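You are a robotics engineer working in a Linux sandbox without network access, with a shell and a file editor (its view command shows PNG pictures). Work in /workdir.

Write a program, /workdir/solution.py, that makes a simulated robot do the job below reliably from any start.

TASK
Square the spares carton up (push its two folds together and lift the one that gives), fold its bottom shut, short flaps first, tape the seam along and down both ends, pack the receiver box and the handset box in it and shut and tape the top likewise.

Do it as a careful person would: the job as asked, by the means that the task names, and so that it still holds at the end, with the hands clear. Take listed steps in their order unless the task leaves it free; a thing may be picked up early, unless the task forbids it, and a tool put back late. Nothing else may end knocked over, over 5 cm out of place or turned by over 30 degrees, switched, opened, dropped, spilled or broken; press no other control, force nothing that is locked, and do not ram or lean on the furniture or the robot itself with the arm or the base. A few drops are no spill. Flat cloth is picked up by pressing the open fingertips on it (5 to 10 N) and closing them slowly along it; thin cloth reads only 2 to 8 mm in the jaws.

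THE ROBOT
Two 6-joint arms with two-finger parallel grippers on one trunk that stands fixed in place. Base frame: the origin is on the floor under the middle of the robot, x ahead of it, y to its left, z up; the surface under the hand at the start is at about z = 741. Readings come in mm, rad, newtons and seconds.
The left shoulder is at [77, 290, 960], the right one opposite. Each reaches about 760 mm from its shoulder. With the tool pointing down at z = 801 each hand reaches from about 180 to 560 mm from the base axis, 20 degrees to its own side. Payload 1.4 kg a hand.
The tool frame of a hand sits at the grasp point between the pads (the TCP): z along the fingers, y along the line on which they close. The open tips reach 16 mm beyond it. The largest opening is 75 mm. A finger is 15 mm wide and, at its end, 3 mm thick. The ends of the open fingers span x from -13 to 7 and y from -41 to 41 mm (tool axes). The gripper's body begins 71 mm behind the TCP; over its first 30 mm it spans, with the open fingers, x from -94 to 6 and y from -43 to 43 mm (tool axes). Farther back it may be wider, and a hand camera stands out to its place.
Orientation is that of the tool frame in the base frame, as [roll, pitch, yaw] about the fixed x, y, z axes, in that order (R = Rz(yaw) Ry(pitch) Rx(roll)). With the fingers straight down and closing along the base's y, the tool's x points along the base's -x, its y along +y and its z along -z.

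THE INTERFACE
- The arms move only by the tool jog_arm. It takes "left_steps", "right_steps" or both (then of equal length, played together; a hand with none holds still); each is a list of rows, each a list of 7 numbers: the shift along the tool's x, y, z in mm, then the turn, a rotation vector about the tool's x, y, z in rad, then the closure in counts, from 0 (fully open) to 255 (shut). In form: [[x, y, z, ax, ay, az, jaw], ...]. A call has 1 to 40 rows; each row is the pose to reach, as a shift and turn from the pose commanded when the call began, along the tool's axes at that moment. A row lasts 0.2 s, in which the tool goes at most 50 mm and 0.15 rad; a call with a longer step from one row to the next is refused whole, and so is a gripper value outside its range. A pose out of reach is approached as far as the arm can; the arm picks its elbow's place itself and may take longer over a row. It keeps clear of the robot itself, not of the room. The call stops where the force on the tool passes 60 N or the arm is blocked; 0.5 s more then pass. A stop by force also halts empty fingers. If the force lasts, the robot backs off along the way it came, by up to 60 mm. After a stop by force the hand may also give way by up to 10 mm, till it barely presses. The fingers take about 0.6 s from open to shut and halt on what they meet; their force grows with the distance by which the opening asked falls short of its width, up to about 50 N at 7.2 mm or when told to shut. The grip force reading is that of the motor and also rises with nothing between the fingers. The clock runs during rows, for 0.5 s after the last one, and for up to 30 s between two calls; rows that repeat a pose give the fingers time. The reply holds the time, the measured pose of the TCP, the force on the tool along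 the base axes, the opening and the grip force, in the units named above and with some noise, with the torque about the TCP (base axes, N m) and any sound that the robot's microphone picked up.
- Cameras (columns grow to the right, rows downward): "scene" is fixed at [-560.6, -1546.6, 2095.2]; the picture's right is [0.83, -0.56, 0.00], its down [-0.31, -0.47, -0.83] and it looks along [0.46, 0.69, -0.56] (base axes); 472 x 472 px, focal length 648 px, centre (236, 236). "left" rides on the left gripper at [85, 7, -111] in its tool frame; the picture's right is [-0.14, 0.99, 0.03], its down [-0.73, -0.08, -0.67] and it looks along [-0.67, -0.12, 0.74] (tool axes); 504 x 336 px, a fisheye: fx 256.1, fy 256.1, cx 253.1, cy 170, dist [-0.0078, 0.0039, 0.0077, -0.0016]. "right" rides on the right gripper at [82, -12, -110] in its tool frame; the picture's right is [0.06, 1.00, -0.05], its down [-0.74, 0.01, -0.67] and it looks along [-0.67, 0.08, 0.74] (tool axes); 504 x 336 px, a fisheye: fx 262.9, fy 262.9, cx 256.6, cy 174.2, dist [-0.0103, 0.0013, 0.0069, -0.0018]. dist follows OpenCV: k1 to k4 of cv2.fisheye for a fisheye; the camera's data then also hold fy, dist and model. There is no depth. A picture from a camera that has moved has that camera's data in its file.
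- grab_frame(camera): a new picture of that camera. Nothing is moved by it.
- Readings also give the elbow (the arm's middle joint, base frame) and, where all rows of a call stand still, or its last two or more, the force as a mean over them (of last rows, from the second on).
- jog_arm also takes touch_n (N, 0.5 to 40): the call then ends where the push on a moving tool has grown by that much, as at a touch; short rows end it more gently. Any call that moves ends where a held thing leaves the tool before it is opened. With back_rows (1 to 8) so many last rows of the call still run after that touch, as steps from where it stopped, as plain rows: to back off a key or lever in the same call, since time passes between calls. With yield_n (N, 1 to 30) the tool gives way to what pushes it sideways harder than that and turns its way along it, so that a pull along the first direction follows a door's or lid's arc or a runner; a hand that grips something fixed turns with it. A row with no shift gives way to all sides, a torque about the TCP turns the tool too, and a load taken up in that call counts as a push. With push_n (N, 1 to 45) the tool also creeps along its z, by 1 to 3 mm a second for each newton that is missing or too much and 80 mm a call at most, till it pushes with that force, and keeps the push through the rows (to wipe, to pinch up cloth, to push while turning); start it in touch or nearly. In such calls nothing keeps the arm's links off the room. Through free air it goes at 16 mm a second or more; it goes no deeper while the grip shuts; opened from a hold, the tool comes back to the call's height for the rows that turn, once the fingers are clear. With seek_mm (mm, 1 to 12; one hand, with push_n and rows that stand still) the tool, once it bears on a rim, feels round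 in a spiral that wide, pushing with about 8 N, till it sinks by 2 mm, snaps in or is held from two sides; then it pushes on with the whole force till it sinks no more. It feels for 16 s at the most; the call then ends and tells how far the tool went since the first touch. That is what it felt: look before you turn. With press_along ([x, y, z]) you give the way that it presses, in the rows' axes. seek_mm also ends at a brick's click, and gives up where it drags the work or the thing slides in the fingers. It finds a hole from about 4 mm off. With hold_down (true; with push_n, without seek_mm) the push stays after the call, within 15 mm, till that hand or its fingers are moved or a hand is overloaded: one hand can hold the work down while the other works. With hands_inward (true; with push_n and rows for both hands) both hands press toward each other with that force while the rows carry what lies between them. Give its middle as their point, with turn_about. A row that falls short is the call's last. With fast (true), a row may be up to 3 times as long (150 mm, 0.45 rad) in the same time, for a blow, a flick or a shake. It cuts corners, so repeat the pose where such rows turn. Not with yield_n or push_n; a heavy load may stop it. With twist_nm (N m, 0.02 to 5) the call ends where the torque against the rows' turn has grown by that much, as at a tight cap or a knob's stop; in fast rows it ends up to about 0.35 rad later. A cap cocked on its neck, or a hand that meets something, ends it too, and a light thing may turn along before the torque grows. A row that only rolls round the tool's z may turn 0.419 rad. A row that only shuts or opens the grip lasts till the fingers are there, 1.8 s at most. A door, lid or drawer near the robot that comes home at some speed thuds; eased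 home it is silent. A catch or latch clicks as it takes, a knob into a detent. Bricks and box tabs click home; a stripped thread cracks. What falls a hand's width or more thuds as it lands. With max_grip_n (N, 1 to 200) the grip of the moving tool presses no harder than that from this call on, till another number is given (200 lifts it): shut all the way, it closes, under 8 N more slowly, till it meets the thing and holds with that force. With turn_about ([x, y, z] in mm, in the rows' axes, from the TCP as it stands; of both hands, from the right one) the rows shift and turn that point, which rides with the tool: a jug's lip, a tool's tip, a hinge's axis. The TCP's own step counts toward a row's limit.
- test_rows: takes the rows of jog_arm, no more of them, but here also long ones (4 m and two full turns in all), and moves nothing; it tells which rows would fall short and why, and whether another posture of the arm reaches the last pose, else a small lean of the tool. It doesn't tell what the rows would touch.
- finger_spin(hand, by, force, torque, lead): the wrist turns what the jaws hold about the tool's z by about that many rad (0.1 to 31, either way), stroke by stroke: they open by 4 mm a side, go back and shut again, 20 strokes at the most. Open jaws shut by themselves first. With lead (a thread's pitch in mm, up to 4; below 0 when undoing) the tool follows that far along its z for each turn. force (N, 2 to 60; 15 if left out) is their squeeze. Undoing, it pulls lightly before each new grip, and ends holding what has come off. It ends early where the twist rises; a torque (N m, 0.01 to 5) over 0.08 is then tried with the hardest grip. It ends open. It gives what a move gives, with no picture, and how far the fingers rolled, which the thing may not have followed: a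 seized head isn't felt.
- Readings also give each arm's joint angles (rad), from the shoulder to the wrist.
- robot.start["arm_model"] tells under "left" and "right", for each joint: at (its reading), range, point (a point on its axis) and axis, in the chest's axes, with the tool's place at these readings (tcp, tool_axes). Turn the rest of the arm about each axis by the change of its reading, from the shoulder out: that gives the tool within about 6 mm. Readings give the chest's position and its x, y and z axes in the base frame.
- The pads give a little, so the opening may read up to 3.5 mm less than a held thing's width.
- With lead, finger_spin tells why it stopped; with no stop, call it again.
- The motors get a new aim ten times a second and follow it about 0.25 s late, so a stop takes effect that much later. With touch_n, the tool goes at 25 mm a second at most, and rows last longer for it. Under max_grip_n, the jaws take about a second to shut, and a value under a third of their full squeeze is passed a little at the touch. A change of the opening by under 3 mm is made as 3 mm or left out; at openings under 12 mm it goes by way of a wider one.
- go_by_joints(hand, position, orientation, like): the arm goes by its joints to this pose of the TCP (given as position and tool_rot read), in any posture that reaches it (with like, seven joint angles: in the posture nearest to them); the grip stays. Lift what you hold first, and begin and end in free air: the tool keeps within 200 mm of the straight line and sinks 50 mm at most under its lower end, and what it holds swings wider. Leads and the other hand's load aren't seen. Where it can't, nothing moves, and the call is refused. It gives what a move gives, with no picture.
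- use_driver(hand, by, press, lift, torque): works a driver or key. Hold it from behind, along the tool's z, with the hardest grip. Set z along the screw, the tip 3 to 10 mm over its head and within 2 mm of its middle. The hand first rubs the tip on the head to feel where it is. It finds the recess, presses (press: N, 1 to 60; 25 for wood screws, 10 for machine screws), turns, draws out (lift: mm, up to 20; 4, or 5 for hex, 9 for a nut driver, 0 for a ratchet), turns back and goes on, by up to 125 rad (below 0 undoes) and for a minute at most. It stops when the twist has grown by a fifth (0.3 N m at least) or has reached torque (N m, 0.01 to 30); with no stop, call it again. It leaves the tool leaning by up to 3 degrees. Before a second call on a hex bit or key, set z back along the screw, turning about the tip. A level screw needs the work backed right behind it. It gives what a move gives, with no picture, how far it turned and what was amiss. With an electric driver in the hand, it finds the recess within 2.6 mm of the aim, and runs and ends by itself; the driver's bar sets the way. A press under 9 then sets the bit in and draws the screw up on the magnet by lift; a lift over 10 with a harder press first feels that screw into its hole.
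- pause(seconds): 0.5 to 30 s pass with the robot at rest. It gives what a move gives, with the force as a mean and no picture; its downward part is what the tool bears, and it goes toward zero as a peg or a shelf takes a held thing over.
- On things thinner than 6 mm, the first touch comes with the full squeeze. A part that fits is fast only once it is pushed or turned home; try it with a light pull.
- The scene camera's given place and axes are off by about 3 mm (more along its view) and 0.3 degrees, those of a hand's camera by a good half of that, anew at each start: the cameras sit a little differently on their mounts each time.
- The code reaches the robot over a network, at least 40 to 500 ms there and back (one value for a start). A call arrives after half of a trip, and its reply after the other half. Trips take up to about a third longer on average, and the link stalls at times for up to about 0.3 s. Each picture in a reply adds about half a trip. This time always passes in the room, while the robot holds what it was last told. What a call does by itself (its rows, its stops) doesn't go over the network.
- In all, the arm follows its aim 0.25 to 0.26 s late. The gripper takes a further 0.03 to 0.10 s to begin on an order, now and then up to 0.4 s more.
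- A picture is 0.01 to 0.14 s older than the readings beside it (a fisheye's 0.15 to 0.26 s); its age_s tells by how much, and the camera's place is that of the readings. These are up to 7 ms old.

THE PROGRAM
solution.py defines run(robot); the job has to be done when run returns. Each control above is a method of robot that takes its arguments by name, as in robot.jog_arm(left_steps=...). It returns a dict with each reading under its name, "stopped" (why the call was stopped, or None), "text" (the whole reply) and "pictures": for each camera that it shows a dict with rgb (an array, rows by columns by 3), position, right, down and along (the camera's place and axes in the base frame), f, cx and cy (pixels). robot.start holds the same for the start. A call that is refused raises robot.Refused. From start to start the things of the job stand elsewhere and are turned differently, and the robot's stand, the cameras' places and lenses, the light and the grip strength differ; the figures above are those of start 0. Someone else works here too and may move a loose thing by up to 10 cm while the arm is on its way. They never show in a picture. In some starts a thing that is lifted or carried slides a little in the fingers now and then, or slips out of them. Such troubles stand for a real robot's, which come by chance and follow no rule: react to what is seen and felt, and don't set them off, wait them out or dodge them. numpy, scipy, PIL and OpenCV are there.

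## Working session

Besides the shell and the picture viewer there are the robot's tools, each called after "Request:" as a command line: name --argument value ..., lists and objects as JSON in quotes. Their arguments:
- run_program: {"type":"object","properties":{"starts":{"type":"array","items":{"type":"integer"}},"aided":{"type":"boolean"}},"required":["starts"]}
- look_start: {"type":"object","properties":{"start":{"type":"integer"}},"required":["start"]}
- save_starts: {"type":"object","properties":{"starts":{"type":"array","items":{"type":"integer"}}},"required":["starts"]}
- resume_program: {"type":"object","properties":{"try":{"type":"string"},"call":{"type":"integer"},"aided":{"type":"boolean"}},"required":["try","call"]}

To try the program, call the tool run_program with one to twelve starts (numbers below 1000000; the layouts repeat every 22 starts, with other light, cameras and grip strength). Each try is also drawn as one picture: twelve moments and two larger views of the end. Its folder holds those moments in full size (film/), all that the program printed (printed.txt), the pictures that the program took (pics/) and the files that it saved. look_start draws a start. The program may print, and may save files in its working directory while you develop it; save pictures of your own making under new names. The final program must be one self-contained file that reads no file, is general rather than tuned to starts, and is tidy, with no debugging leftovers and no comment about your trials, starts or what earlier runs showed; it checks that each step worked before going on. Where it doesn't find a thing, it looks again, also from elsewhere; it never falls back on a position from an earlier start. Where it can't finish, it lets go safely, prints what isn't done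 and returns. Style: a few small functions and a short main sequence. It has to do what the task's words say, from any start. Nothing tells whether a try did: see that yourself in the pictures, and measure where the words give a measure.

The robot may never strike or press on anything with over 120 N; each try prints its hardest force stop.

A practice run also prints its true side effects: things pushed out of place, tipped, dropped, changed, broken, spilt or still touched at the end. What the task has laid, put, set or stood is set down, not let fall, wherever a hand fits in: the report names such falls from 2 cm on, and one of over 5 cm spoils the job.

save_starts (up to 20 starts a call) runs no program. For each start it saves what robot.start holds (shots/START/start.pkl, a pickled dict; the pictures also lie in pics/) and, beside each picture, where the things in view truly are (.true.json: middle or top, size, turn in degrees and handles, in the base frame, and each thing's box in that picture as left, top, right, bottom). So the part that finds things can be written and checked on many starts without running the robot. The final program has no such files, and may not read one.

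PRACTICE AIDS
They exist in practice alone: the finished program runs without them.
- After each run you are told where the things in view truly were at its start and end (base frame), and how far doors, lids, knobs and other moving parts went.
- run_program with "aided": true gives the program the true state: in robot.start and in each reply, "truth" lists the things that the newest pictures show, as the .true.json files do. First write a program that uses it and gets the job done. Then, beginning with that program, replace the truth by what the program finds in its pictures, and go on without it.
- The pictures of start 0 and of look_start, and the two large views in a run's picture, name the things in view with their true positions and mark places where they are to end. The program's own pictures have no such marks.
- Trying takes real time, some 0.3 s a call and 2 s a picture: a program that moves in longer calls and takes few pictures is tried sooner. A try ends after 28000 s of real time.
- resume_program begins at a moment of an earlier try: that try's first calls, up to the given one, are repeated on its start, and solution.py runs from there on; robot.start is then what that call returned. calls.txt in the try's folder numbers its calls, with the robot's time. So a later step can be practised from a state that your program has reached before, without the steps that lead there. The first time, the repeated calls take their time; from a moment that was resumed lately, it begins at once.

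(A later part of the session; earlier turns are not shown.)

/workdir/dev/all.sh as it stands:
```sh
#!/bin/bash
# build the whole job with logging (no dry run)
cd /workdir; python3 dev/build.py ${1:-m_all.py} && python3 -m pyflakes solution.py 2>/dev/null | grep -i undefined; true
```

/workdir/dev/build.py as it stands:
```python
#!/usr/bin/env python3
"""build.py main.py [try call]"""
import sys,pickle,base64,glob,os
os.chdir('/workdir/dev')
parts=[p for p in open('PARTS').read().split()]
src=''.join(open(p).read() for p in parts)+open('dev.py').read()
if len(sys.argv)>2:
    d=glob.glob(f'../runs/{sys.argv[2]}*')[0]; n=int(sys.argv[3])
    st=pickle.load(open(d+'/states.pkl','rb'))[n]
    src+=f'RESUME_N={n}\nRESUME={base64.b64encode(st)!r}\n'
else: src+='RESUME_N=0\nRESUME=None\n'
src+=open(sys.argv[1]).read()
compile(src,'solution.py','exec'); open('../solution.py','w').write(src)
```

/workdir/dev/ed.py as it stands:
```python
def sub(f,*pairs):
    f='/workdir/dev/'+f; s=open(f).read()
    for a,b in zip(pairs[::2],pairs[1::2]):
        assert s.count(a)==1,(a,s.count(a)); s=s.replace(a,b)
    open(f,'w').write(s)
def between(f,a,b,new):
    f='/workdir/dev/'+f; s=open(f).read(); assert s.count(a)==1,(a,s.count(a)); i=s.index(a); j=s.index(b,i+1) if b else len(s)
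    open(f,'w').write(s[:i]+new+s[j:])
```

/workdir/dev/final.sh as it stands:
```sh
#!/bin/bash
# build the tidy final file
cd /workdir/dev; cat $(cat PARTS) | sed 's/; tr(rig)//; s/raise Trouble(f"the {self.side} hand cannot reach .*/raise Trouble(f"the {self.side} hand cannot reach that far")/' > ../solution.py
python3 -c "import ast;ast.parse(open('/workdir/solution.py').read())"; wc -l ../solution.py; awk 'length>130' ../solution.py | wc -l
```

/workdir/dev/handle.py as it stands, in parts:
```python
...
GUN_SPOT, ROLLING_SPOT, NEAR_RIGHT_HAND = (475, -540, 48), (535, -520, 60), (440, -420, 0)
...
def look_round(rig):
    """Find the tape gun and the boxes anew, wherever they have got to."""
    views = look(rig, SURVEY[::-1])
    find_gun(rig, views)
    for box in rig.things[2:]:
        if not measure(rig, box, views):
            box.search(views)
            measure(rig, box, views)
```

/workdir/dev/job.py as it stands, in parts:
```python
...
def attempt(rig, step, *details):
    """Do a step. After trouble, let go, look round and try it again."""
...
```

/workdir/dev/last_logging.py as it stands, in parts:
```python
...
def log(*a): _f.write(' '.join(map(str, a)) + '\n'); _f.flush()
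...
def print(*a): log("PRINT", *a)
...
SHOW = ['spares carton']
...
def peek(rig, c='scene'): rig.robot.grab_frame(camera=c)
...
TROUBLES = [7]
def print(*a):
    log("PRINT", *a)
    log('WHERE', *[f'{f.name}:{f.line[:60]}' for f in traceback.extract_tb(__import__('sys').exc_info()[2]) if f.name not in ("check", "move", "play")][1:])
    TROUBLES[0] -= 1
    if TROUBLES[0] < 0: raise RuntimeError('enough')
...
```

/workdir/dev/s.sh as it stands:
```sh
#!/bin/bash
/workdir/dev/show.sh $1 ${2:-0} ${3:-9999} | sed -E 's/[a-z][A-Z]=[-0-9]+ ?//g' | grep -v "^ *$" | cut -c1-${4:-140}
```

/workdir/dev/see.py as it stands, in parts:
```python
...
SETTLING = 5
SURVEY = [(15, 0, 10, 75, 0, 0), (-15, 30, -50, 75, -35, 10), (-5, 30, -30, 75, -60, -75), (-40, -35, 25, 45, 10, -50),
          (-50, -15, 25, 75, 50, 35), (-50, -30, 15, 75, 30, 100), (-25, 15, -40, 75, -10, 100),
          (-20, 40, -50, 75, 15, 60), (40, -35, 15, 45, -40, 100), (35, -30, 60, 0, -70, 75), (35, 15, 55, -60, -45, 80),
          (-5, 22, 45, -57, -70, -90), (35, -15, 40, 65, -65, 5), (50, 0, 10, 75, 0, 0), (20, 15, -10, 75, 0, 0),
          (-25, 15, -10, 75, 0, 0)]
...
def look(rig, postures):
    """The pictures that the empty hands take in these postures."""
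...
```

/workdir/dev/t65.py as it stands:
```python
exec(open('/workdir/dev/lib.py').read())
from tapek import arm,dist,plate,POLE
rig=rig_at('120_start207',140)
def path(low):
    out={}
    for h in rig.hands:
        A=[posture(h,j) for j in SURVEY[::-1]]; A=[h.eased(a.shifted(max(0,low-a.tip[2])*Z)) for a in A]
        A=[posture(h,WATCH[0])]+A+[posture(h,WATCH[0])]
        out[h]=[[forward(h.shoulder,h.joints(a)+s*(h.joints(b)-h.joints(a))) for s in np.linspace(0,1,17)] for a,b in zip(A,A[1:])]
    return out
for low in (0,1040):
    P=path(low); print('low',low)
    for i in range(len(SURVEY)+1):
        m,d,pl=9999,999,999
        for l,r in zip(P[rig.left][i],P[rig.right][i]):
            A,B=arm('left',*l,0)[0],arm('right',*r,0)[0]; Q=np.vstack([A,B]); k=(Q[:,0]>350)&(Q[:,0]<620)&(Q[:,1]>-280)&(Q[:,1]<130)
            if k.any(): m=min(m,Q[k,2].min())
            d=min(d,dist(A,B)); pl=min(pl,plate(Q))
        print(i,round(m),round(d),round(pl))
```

```bash
cd /workdir && for d in runs/10[1-9]_* runs/11[0-2]_*; do n=$(ls $d/pics 2>/dev/null | wc -l); [ $n -gt 3 ] && echo $d $n; done; cat dev/mk.py; df -h . | tail -1; grep -n "ROLL\|PRINT\|DONE" runs/111_start141/log.txt runs/101_start103/log.txt | grep -v ROLLER | cut -c1-120; head -3 runs/111_start141/log.txt | cut -c1-120
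cd dev && python3 - <<'E'
from ed import *
s=open('see.py').read(); i=s.index('SURVEY = '); print(s[i-300:i+900])
E
```

```text
"""mk.py run call 'steps': resume build for an old rig"""
exec(open('/workdir/dev/lib.py').read())
s=sys.argv[1]; rig,vs=pickle.load(open(f'/workdir/v/{s}.pk','rb'))
open('/workdir/dev/m.py','w').write(f'''def main(rig):
    rig.gun.__class__=Gun; rig.gun.lay(0); rig.free=np.unpackbits(np.frombuffer({np.packbits(rig.free>0).tobytes()!r},np.uint8))[:rig.top.size].reshape(rig.top.shape)*rig.top
    TROUBLES[0]=2; let_go(rig); look_round(rig); {sys.argv[3]}; peek(rig); log('DONE')
SHOW+=['blue tape gun']
''')
os.system(f'python3 /workdir/dev/build.py m.py {s} {sys.argv[2]}')
/dev/vda        252G   12G   70G  15% /
runs/111_start141/log.txt:36:   ROLL 0 [ 549.7 -360.   152.4]
runs/111_start141/log.txt:85:PRINT Trouble: the tape gun has slipped in the fingers.
runs/111_start141/log.txt:137:   ROLL 0 [ 480.1 -551.7   50.5]
runs/101_start103/log.txt:39:   ROLL 90 [ 495.3 -575.4   51.4]
runs/101_start103/log.txt:89:   ROLL 0 [ 473.4 -520.1   41.4]
runs/101_start103/log.txt:202:DONE
#453 paw 1237 R [ 713. -272.  869.] e [ 1 -1  5] w21
         bT=45 fT=46 lT=91 lW=87 rT=88 rW=87 spa[491, -7, 795]y-54t90 blu[746, -290, 771]y128t0
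#454 paw 1246 R [ 556. -349.  801.] e [ 5 11  0] w21 f [-3 -1 -7]
alike does not show in the pictures: choose it so that readings hold near the work.
    work = [(hand, np.array([430, 100 * hand.sign, 780])) for hand in rig.hands]
    cameras(x, used, np.mean([p - forward(hand.shoulder, hand.true_joints(p, pointing(0)))[0] for hand, p in work], 0))


SETTLING = 5
SURVEY = [(15, 0, 10, 75, 0, 0), (-15, 30, -50, 75, -35, 10), (-5, 30, -30, 75, -60, -75), (-40, -35, 25, 45, 10, -50),
          (-50, -15, 25, 75, 50, 35), (-50, -30, 15, 75, 30, 100), (-25, 15, -40, 75, -10, 100),
          (-20, 40, -50, 75, 15, 60), (40, -35, 15, 45, -40, 100), (35, -30, 60, 0, -70, 75), (35, 15, 55, -60, -45, 80),
          (-5, 22, 45, -57, -70, -90), (35, -15, 40, 65, -65, 5), (50, 0, 10, 75, 0, 0), (20, 15, -10, 75, 0, 0),
          (-25, 15, -10, 75, 0, 0)]


def posture(hand, joints):
    """The aim that these joint angles give the left hand, or its mirror image for the right."""
    return Aim(*forward(hand.shoulder, np.multiply(joints, [hand.sign, 1, 1, 1, hand.sign, hand.sign])), 0)


def look(rig, postures):
    """The pictures that the empty hands take in these postures."""
    hands, views = [hand for hand in rig.hands if not hand.weight], []
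    for joi
```

```bash
cd /workdir/dev && python3 - <<'E'
from ed import *
sub('see.py','''SETTLING = 5
''','''SETTLING = 5
# The way to this posture leads so low over the table's middle that it is safe only while the carton lies flat.
LOW_ACROSS = -5, 22, 45, -57, -70, -90
''','''          (-5, 22, 45, -57, -70, -90), (35, -15, 40, 65, -65, 5), (50, 0, 10, 75, 0, 0), (20, 15, -10, 75, 0, 0),
          (-25, 15, -10, 75, 0, 0)]''','''          LOW_ACROSS, (35, -15, 40, 65, -65, 5), (50, 0, 10, 75, 0, 0), (20, 15, -10, 75, 0, 0), (-25, 15, -10, 75, 0, 0)]''')
sub('handle.py','look(rig, SURVEY[::-1])','look(rig, [joints for joints in SURVEY[::-1] if joints != LOW_ACROSS])')
E
sed -i 's/A=\[posture(h,j) for j in SURVEY\[::-1\]\]/A=[posture(h,j) for j in SURVEY[::-1] if j!=LOW_ACROSS]/; s/range(len(SURVEY)+1)/range(len(SURVEY))/; s/for low in (0,1040)/for low in (0,)/' t65.py && python3 t65.py | tr '\n' ';'; sed -n 1,6p ../runs/101_start103/log.txt | cut -c1-120
cat > m.py <<'E'
def main(rig):
    TROUBLES[0] = 2
    look_round(rig); attempt(rig, move_gun, GUN_SPOT); peek(rig); log('DONE')
SHOW += ['blue tape gun']
E
python3 build.py m.py 101_start103 413
```

```text
low 0;0 999 170 54;1 999 170 53;2 9999 541 54;3 9999 475 55;4 9999 475 55;5 9999 410 47;6 9999 367 44;7 1044 174 39;8 1044 120 39;9 1161 116 47;10 9999 99 47;11 9999 99 44;12 1082 102 44;13 1082 148 44;14 1043 165 44;15 1070 370 56;         bT=52 fT=52 lT=92 lW=89 rT=88 rW=89 spa[505, -36, 788]y-37t90 blu[515, -585, 781]y48t90
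#410 let_go 1108 L [ 409.  -49. 1007.] e [0 0 0] w37
#411 let_go 1109 L [ 396.  -41. 1033.] e [ 1  1 -2] w37
#412 let_go 1110 R [ 455. -592.  836.] e [-1  0 -2] w20
#413 let_go 1113 R [ 449. -598. 1003.] e [ 1 -2  0] w20
#414 look_round 1120 L [ 367.  152. 1003.] e [ 0  0 -1] w0 R [ 367. -161. 1000.] e [ 0  1 -1] w0Traceback (most recent call last):
  File "/workdir/dev/build.py", line 9, in <module>
    st=pickle.load(open(d+'/states.pkl','rb'))[n]
                   ~~~~^^^^^^^^^^^^^^^^^^^^^^
FileNotFoundError: [Errno 2] No such file or directory: '../runs/101_start103/states.pkl'
```

Request:
resume_program --try "101_start103" --call 413 --aided true

```text
refused: try: one of 119_start210, 119_start208, 119_start211, 119_start207, 119_start206, 120_start207, 121_start207, 122_start207, 123_start207, 124_start207, 125_start207, 126_start207
```

```bash
cd /workdir; grep -v "look_round" runs/127*/log.txt | sed -E 's/[a-z][A-Z]=[-0-9]+ ?//g' | grep "ROLL\|PRINT\|DONE\|SEEN\|Error\|blu" | cut -c1-140 | tail -40
```

```text
grep: runs/127*/log.txt: No such file or directory
```

```bash
cd /workdir && dev/all.sh && tail -3 solution.py && grep -c LOW_ACROSS solution.py
```

```text
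RESUME=None
def main(rig): job(rig)
SHOW+=['receiver box','handset box','blue tape gun']
3
```

Request:
run_program --starts '[207,181]' --aided true

```text
start 207: the program ran to its end; ended at 1546 s after 571 calls; force stops 0; side effects: none; picture: runs/127_start207/film.png
truly, at the start (base frame, mm): spares carton middle [450.0, -85.0, 744.0], turned -69.0 degrees; receiver box middle [386.0, 134.0, 759.0], turned -41.0 degrees; spares carton inside top [408.0, -101.0, 816.0], turned -69.0 degrees; handset box middle [598.0, 100.0, 756.0], turned 53.0 degrees; spares carton front bottom flap middle [369.0, -116.0, 744.0], turned to 0.0 degrees (shut 90.0, open 0.0); spares carton back bottom flap middle [420.0, -247.0, 753.0], turned to 0.0 degrees (shut 90.0, open 0.0); spares carton left bottom flap middle [362.0, -87.0, 750.0], turned to 0.0 degrees (shut 90.0, open 0.0); spares carton right bottom flap middle [435.0, -273.0, 746.0], turned to -0.0 degrees (shut 90.0, open 0.0); spares carton left wall middle [439.0, -57.0, 750.0], turned to 2.0 degrees (shut 90.0, open 0.0); spares carton back wall middle [501.0, -215.0, 753.0], turned to 178.0 degrees (shut 90.0, open 0.0); spares carton right wall middle [512.0, -243.0, 746.0], turned to 2.0 degrees (shut 90.0, open 0.0); spares carton left top flap middle [515.0, -27.0, 750.0], turned to 0.0 degrees (shut 90.0, open 0.0); spares carton front top flap middle [530.0, -53.0, 744.0], turned to 0.0 degrees (shut 90.0, open 0.0); spares carton back top flap middle [581.0, -184.0, 753.0], turned to 0.0 degrees (shut 90.0, open 0.0); blue tape gun middle [591.0, -473.0, 771.0], turned -16.0 degrees
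truly, at the end (base frame, mm): spares carton middle [516.0, -41.0, 795.0], turned -37.0 degrees; spares carton back top flap middle [448.0, -125.0, 845.0], turned to 90.4 degrees (shut 90.0, open 0.0); spares carton back wall middle [426.0, -153.0, 795.0], turned to 88.4 degrees (shut 90.0, open 0.0); spares carton right top flap middle [525.0, -137.0, 841.0], turned to 91.2 degrees (shut 90.0, open 0.0); spares carton left top flap middle [418.0, -58.0, 840.0], turned to 92.7 degrees (shut 90.0, open 0.0); spares carton front top flap middle [495.0, -70.0, 845.0], turned to 90.4 degrees (shut 90.0, open 0.0); spares carton right wall middle [552.0, -159.0, 795.0], turned to 91.6 degrees (shut 90.0, open 0.0); spares carton left wall middle [390.0, -36.0, 795.0], turned to 91.6 degrees (shut 90.0, open 0.0); blue tape gun middle [592.0, -471.0, 771.0], turned -16.0 degrees
truly, parts that move: spares carton front bottom flap turns from 90 (shut) to 0 (open) degrees: 0 at the start, -1.9 to 90.5 on the way, 90 at the end; spares carton back bottom flap turns from 90 (shut) to 0 (open) degrees: 0 at the start, -1.7 to 90.4 on the way, 90.1 at the end; spares carton left bottom flap turns from 90 (shut) to 0 (open) degrees: 0 at the start, 0 to 152.4 on the way, 89.7 at the end; spares carton right bottom flap turns from 90 (shut) to 0 (open) degrees: -0 at the start, -0 to 152.8 on the way, 89.7 at the end; spares carton left wall turns from 90 (shut) to 0 (open) degrees: 2 at the start, 2 to 135 on the way, 91.6 at the end; spares carton back wall turns from 90 (shut) to 0 (open) degrees: 178 at the start, 45 to 178 on the way, 88.4 at the end; spares carton right wall turns from 90 (shut) to 0 (open) degrees: 2 at the start, 2 to 135 on the way, 91.6 at the end;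 spares carton left top flap turns from 90 (shut) to 0 (open) degrees: 0 at the start, -68.2 to 153.2 on the way, 92.7 at the end

start 181: the program ran to its end; ended at 1487 s after 526 calls; force stops 0; side effects: none; picture: runs/127_start181/film.png
truly, at the start (base frame, mm): spares carton middle [544.0, -252.0, 740.0], turned -98.0 degrees; receiver box middle [484.0, -12.0, 757.0], turned 19.0 degrees; spares carton inside top [500.0, -245.0, 811.0], turned -98.0 degrees; handset box middle [663.0, 89.0, 754.0], turned -134.0 degrees; spares carton back bottom flap middle [439.0, -378.0, 749.0], turned to 0.0 degrees (shut 90.0, open 0.0); spares carton front bottom flap middle [459.0, -240.0, 740.0], turned to 0.0 degrees (shut 90.0, open 0.0); spares carton left bottom flap middle [467.0, -210.0, 746.0], turned to 0.0 degrees (shut 90.0, open 0.0); spares carton back wall middle [524.0, -390.0, 749.0], turned to 178.0 degrees (shut 90.0, open 0.0); spares carton left wall middle [548.0, -222.0, 746.0], turned to 2.0 degrees (shut 90.0, open 0.0); spares carton back top flap middle [610.0, -402.0, 749.0], turned to 0.0 degrees (shut 90.0, open 0.0); spares carton front top flap middle [630.0, -264.0, 740.0], turned to 0.0 degrees (shut 90.0, open 0.0); spares carton left top flap middle [630.0, -234.0, 746.0], turned to 0.0 degrees (shut 90.0, open 0.0)
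truly, at the end (base frame, mm): spares carton middle [520.0, -35.0, 790.0], turned -35.0 degrees; spares carton back top flap middle [455.0, -122.0, 841.0], turned to 90.4 degrees (shut 90.0, open 0.0); spares carton back wall middle [434.0, -151.0, 790.0], turned to 88.9 degrees (shut 90.0, open 0.0); spares carton right top flap middle [531.0, -131.0, 836.0], turned to 91.2 degrees (shut 90.0, open 0.0); spares carton left top flap middle [422.0, -55.0, 835.0], turned to 92.7 degrees (shut 90.0, open 0.0); spares carton front top flap middle [499.0, -64.0, 841.0], turned to 90.4 degrees (shut 90.0, open 0.0); spares carton right wall middle [560.0, -152.0, 790.0], turned to 91.1 degrees (shut 90.0, open 0.0); spares carton left wall middle [394.0, -34.0, 790.0], turned to 91.1 degrees (shut 90.0, open 0.0)
truly, parts that move: spares carton back bottom flap turns from 90 (shut) to 0 (open) degrees: 0 at the start, 0 to 90.4 on the way, 90 at the end; spares carton front bottom flap turns from 90 (shut) to 0 (open) degrees: 0 at the start, -1.9 to 90.6 on the way, 90 at the end; spares carton left bottom flap turns from 90 (shut) to 0 (open) degrees: 0 at the start, 0 to 152.9 on the way, 89.7 at the end; spares carton back wall turns from 90 (shut) to 0 (open) degrees: 178 at the start, 45 to 178 on the way, 88.9 at the end; spares carton left wall turns from 90 (shut) to 0 (open) degrees: 2 at the start, 2 to 135 on the way, 91.1 at the end; spares carton back top flap turns from 90 (shut) to 0 (open) degrees: 0 at the start, -10.2 to 90.5 on the way, 90.4 at the end; spares carton front top flap turns from 90 (shut) to 0 (open) degrees: 0 at the start, -11.2 to 90.4 on the way, 90.4 at the end; spares carton left top flap turns from 90 (shut) to 0 (open) degrees: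 0 at the start, -77.3 to 153.2 on the way, 92.7 at the end
```

```bash
cd /workdir; for s in 207 181; do echo == $s; grep "PRINT\|DONE\|^==" runs/127_start$s/log.txt; grep -c " shove " runs/127_start$s/log.txt; grep " follows " runs/127_start$s/log.txt | sed -E 's/^(#[0-9]+).* ([0-9]+)\.\] e \[ *(-?[0-9]+) +(-?[0-9]+) +(-?[0-9]+)\].*/\1:\2,\5/' | tr '\n' ' '; echo; done; cat dev/final.sh dev/t62.py; dev/final.sh; cp solution.py dev/final_v5.py; diff dev/final_v4.py solution.py
```

```text
== 207
== making room
== squaring the carton up
== shutting and taping the bottom
== packing the boxes
PRINT Trouble: the handset box is not in the fingers.
== shutting and taping the top
== putting the tape gun back
DONE 438 MB
14
#164:965,-2 #165:965,0 #166:965,38 #175:1000,-6 #176:1000,-10 #177:1000,-12 #178:1000,-8 #179:1000,-9 #180:965,-2 #195:965,-1 #196:965,2 #197:965,14 #198:965,25 #207:1000,-9 #208:1000,-10 #209:1000,-10 #210:1000,-13 #211:1000,-13 #212:965,-2 #478:896,-1 #479:896,-2 #480:896,-1 #481:896,-1 #482:896,0 #483:896,0 #498:896,-1 #499:896,2 #500:896,2 #501:896,3 #502:896,4 #503:896,4 
== 181
== making room
== squaring the carton up
== shutting and taping the bottom
== packing the boxes
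== shutting and taping the top
== putting the tape gun back
DONE 389 MB
15
#174:959,-1 #175:959,4 #176:959,4 #177:959,20 #186:994,-6 #187:994,-8 #188:994,-15 #189:994,-10 #190:994,-11 #191:959,-1 #206:959,-1 #207:959,0 #208:959,0 #209:959,1 #210:959,0 #211:959,0 #433:890,-1 #434:890,-1 #435:890,0 #436:890,0 #437:890,0 #438:890,0 #453:890,1 #454:890,1 #455:890,1 #456:890,2 #457:890,1 #458:890,1 
#!/bin/bash
# build the tidy final file
cd /workdir/dev; cat $(cat PARTS) | sed 's/; tr(rig)//; s/raise Trouble(f"the {self.side} hand cannot reach .*/raise Trouble(f"the {self.side} hand cannot reach that far")/' > ../solution.py
python3 -c "import ast;ast.parse(open('/workdir/solution.py').read())"; wc -l ../solution.py; awk 'length>130' ../solution.py | wc -l
import glob,sys,cv2,numpy as np,re
rows=[]
for d in sorted(glob.glob(f'/workdir/runs/{sys.argv[1]}_*')):
    fs=sorted(glob.glob(d+'/pics/*.png')); n=[int(f.split('/')[-1][:3]) for f in fs]
    groups=[[0]]
    for i in range(1,len(n)):
        if n[i]-n[i-1]<=1: groups[-1].append(i)
        else: groups.append([i])
    four=[g for g in groups[1:] if len(g)>=4]
    pick=[fs[four[0][-2]],fs[four[-2][-2]],fs[four[-1][-2]]]
    ims=[]
    for f in pick:
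        im=cv2.imread(f)[0:220,284:504].copy(); cv2.putText(im,d[-3:]+' '+f.split('/')[-1][:3],(3,14),0,0.5,(0,255,255),1); ims.append(im)
    rows.append(np.hstack(ims))
h=(len(rows)+1)//2
while len(rows)<2*h: rows.append(0*rows[0])
cv2.imwrite('/workdir/v/ends.png',np.hstack([np.vstack(rows[:h]),np.vstack(rows[h:])]))
1469 ../solution.py
0
418a419,420
> # The way to this posture leads so low over the table's middle that it is safe only while the carton lies flat.
> LOW_ACROSS = -5, 22, 45, -57, -70, -90
422,423c424
<           (-5, 22, 45, -57, -70, -90), (35, -15, 40, 65, -65, 5), (50, 0, 10, 75, 0, 0), (20, 15, -10, 75, 0, 0),
<           (-25, 15, -10, 75, 0, 0)]
---
>           LOW_ACROSS, (35, -15, 40, 65, -65, 5), (50, 0, 10, 75, 0, 0), (20, 15, -10, 75, 0, 0), (-25, 15, -10, 75, 0, 0)]
948c949
<     views = look(rig, SURVEY[::-1])
---
>     views = look(rig, [joints for joints in SURVEY[::-1] if joints != LOW_ACROSS])
1182,1183c1183,1187
< def fold_long_flap(rig, top, side):
<     """Pinch the near (0) or far (1) flap at its left end and roll it in. Leaves the carton at the taping spot."""
---
> def fold_long_flap(rig, top, side, lift=0):
>     """Pinch the near (0) or far (1) flap at its left end and roll it in. Leaves the carton at the taping spot.
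> 
>     The carton is first slid by that flap to where the wrist can roll. If it tips instead, it is taken anew and lifted.
>     """
1191a1196,1199
>     def follows(aim):
>         rig.move({left: aim})
>         return left.now().tip[2] < aim.tip[2] + 15
> 
1195a1204
>     start = pinch(0)
1201,1203c1210,1212
<     rig.move({left: pinch(0)})
<     folded = all(map(gives, (0, 26, 52, 78)))
<     rig.move({left: left.aim}, rest=39 * folded)
---
>     way = [start.toward(pinch(0), share).shifted(lift * Z) for share in np.linspace(0, 1, 5)]
>     followed = all(map(follows, [*way, pinch(0)]))
>     folded = followed and all(map(gives, (0, 26, 52, 78)))
1205c1214,1216
<     rig.move({left: pinch(angle)})
---
>     if followed:
>         rig.move({left: left.aim}, rest=39 * folded)
>         rig.move({left: pinch(angle)})
1208a1220,1222
>     if not followed and not lift:
>         see_carton(rig)
>         return fold_long_flap(rig, top, side, 35)
1228c1242,1245
<     if see_flaps(rig, top)[0] < -5:
---
>     short = see_flaps(rig, top)[0]
>     if short > 20:
>         slide(rig, work_spot(rig), 60, 15)
>     elif short < -5:
```

```bash
cd /workdir; python3 -m pyflakes solution.py; grep -n "truth\|open(\|log(\|pickle" solution.py; echo checked
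```

```text
458:    red, green, blue = np.log(cv2.GaussianBlur(view.rgb.astype(np.float32), (0, 0), 0.7) + 4).transpose(2, 0, 1)
checked
python3.13: No module named pyflakes
```

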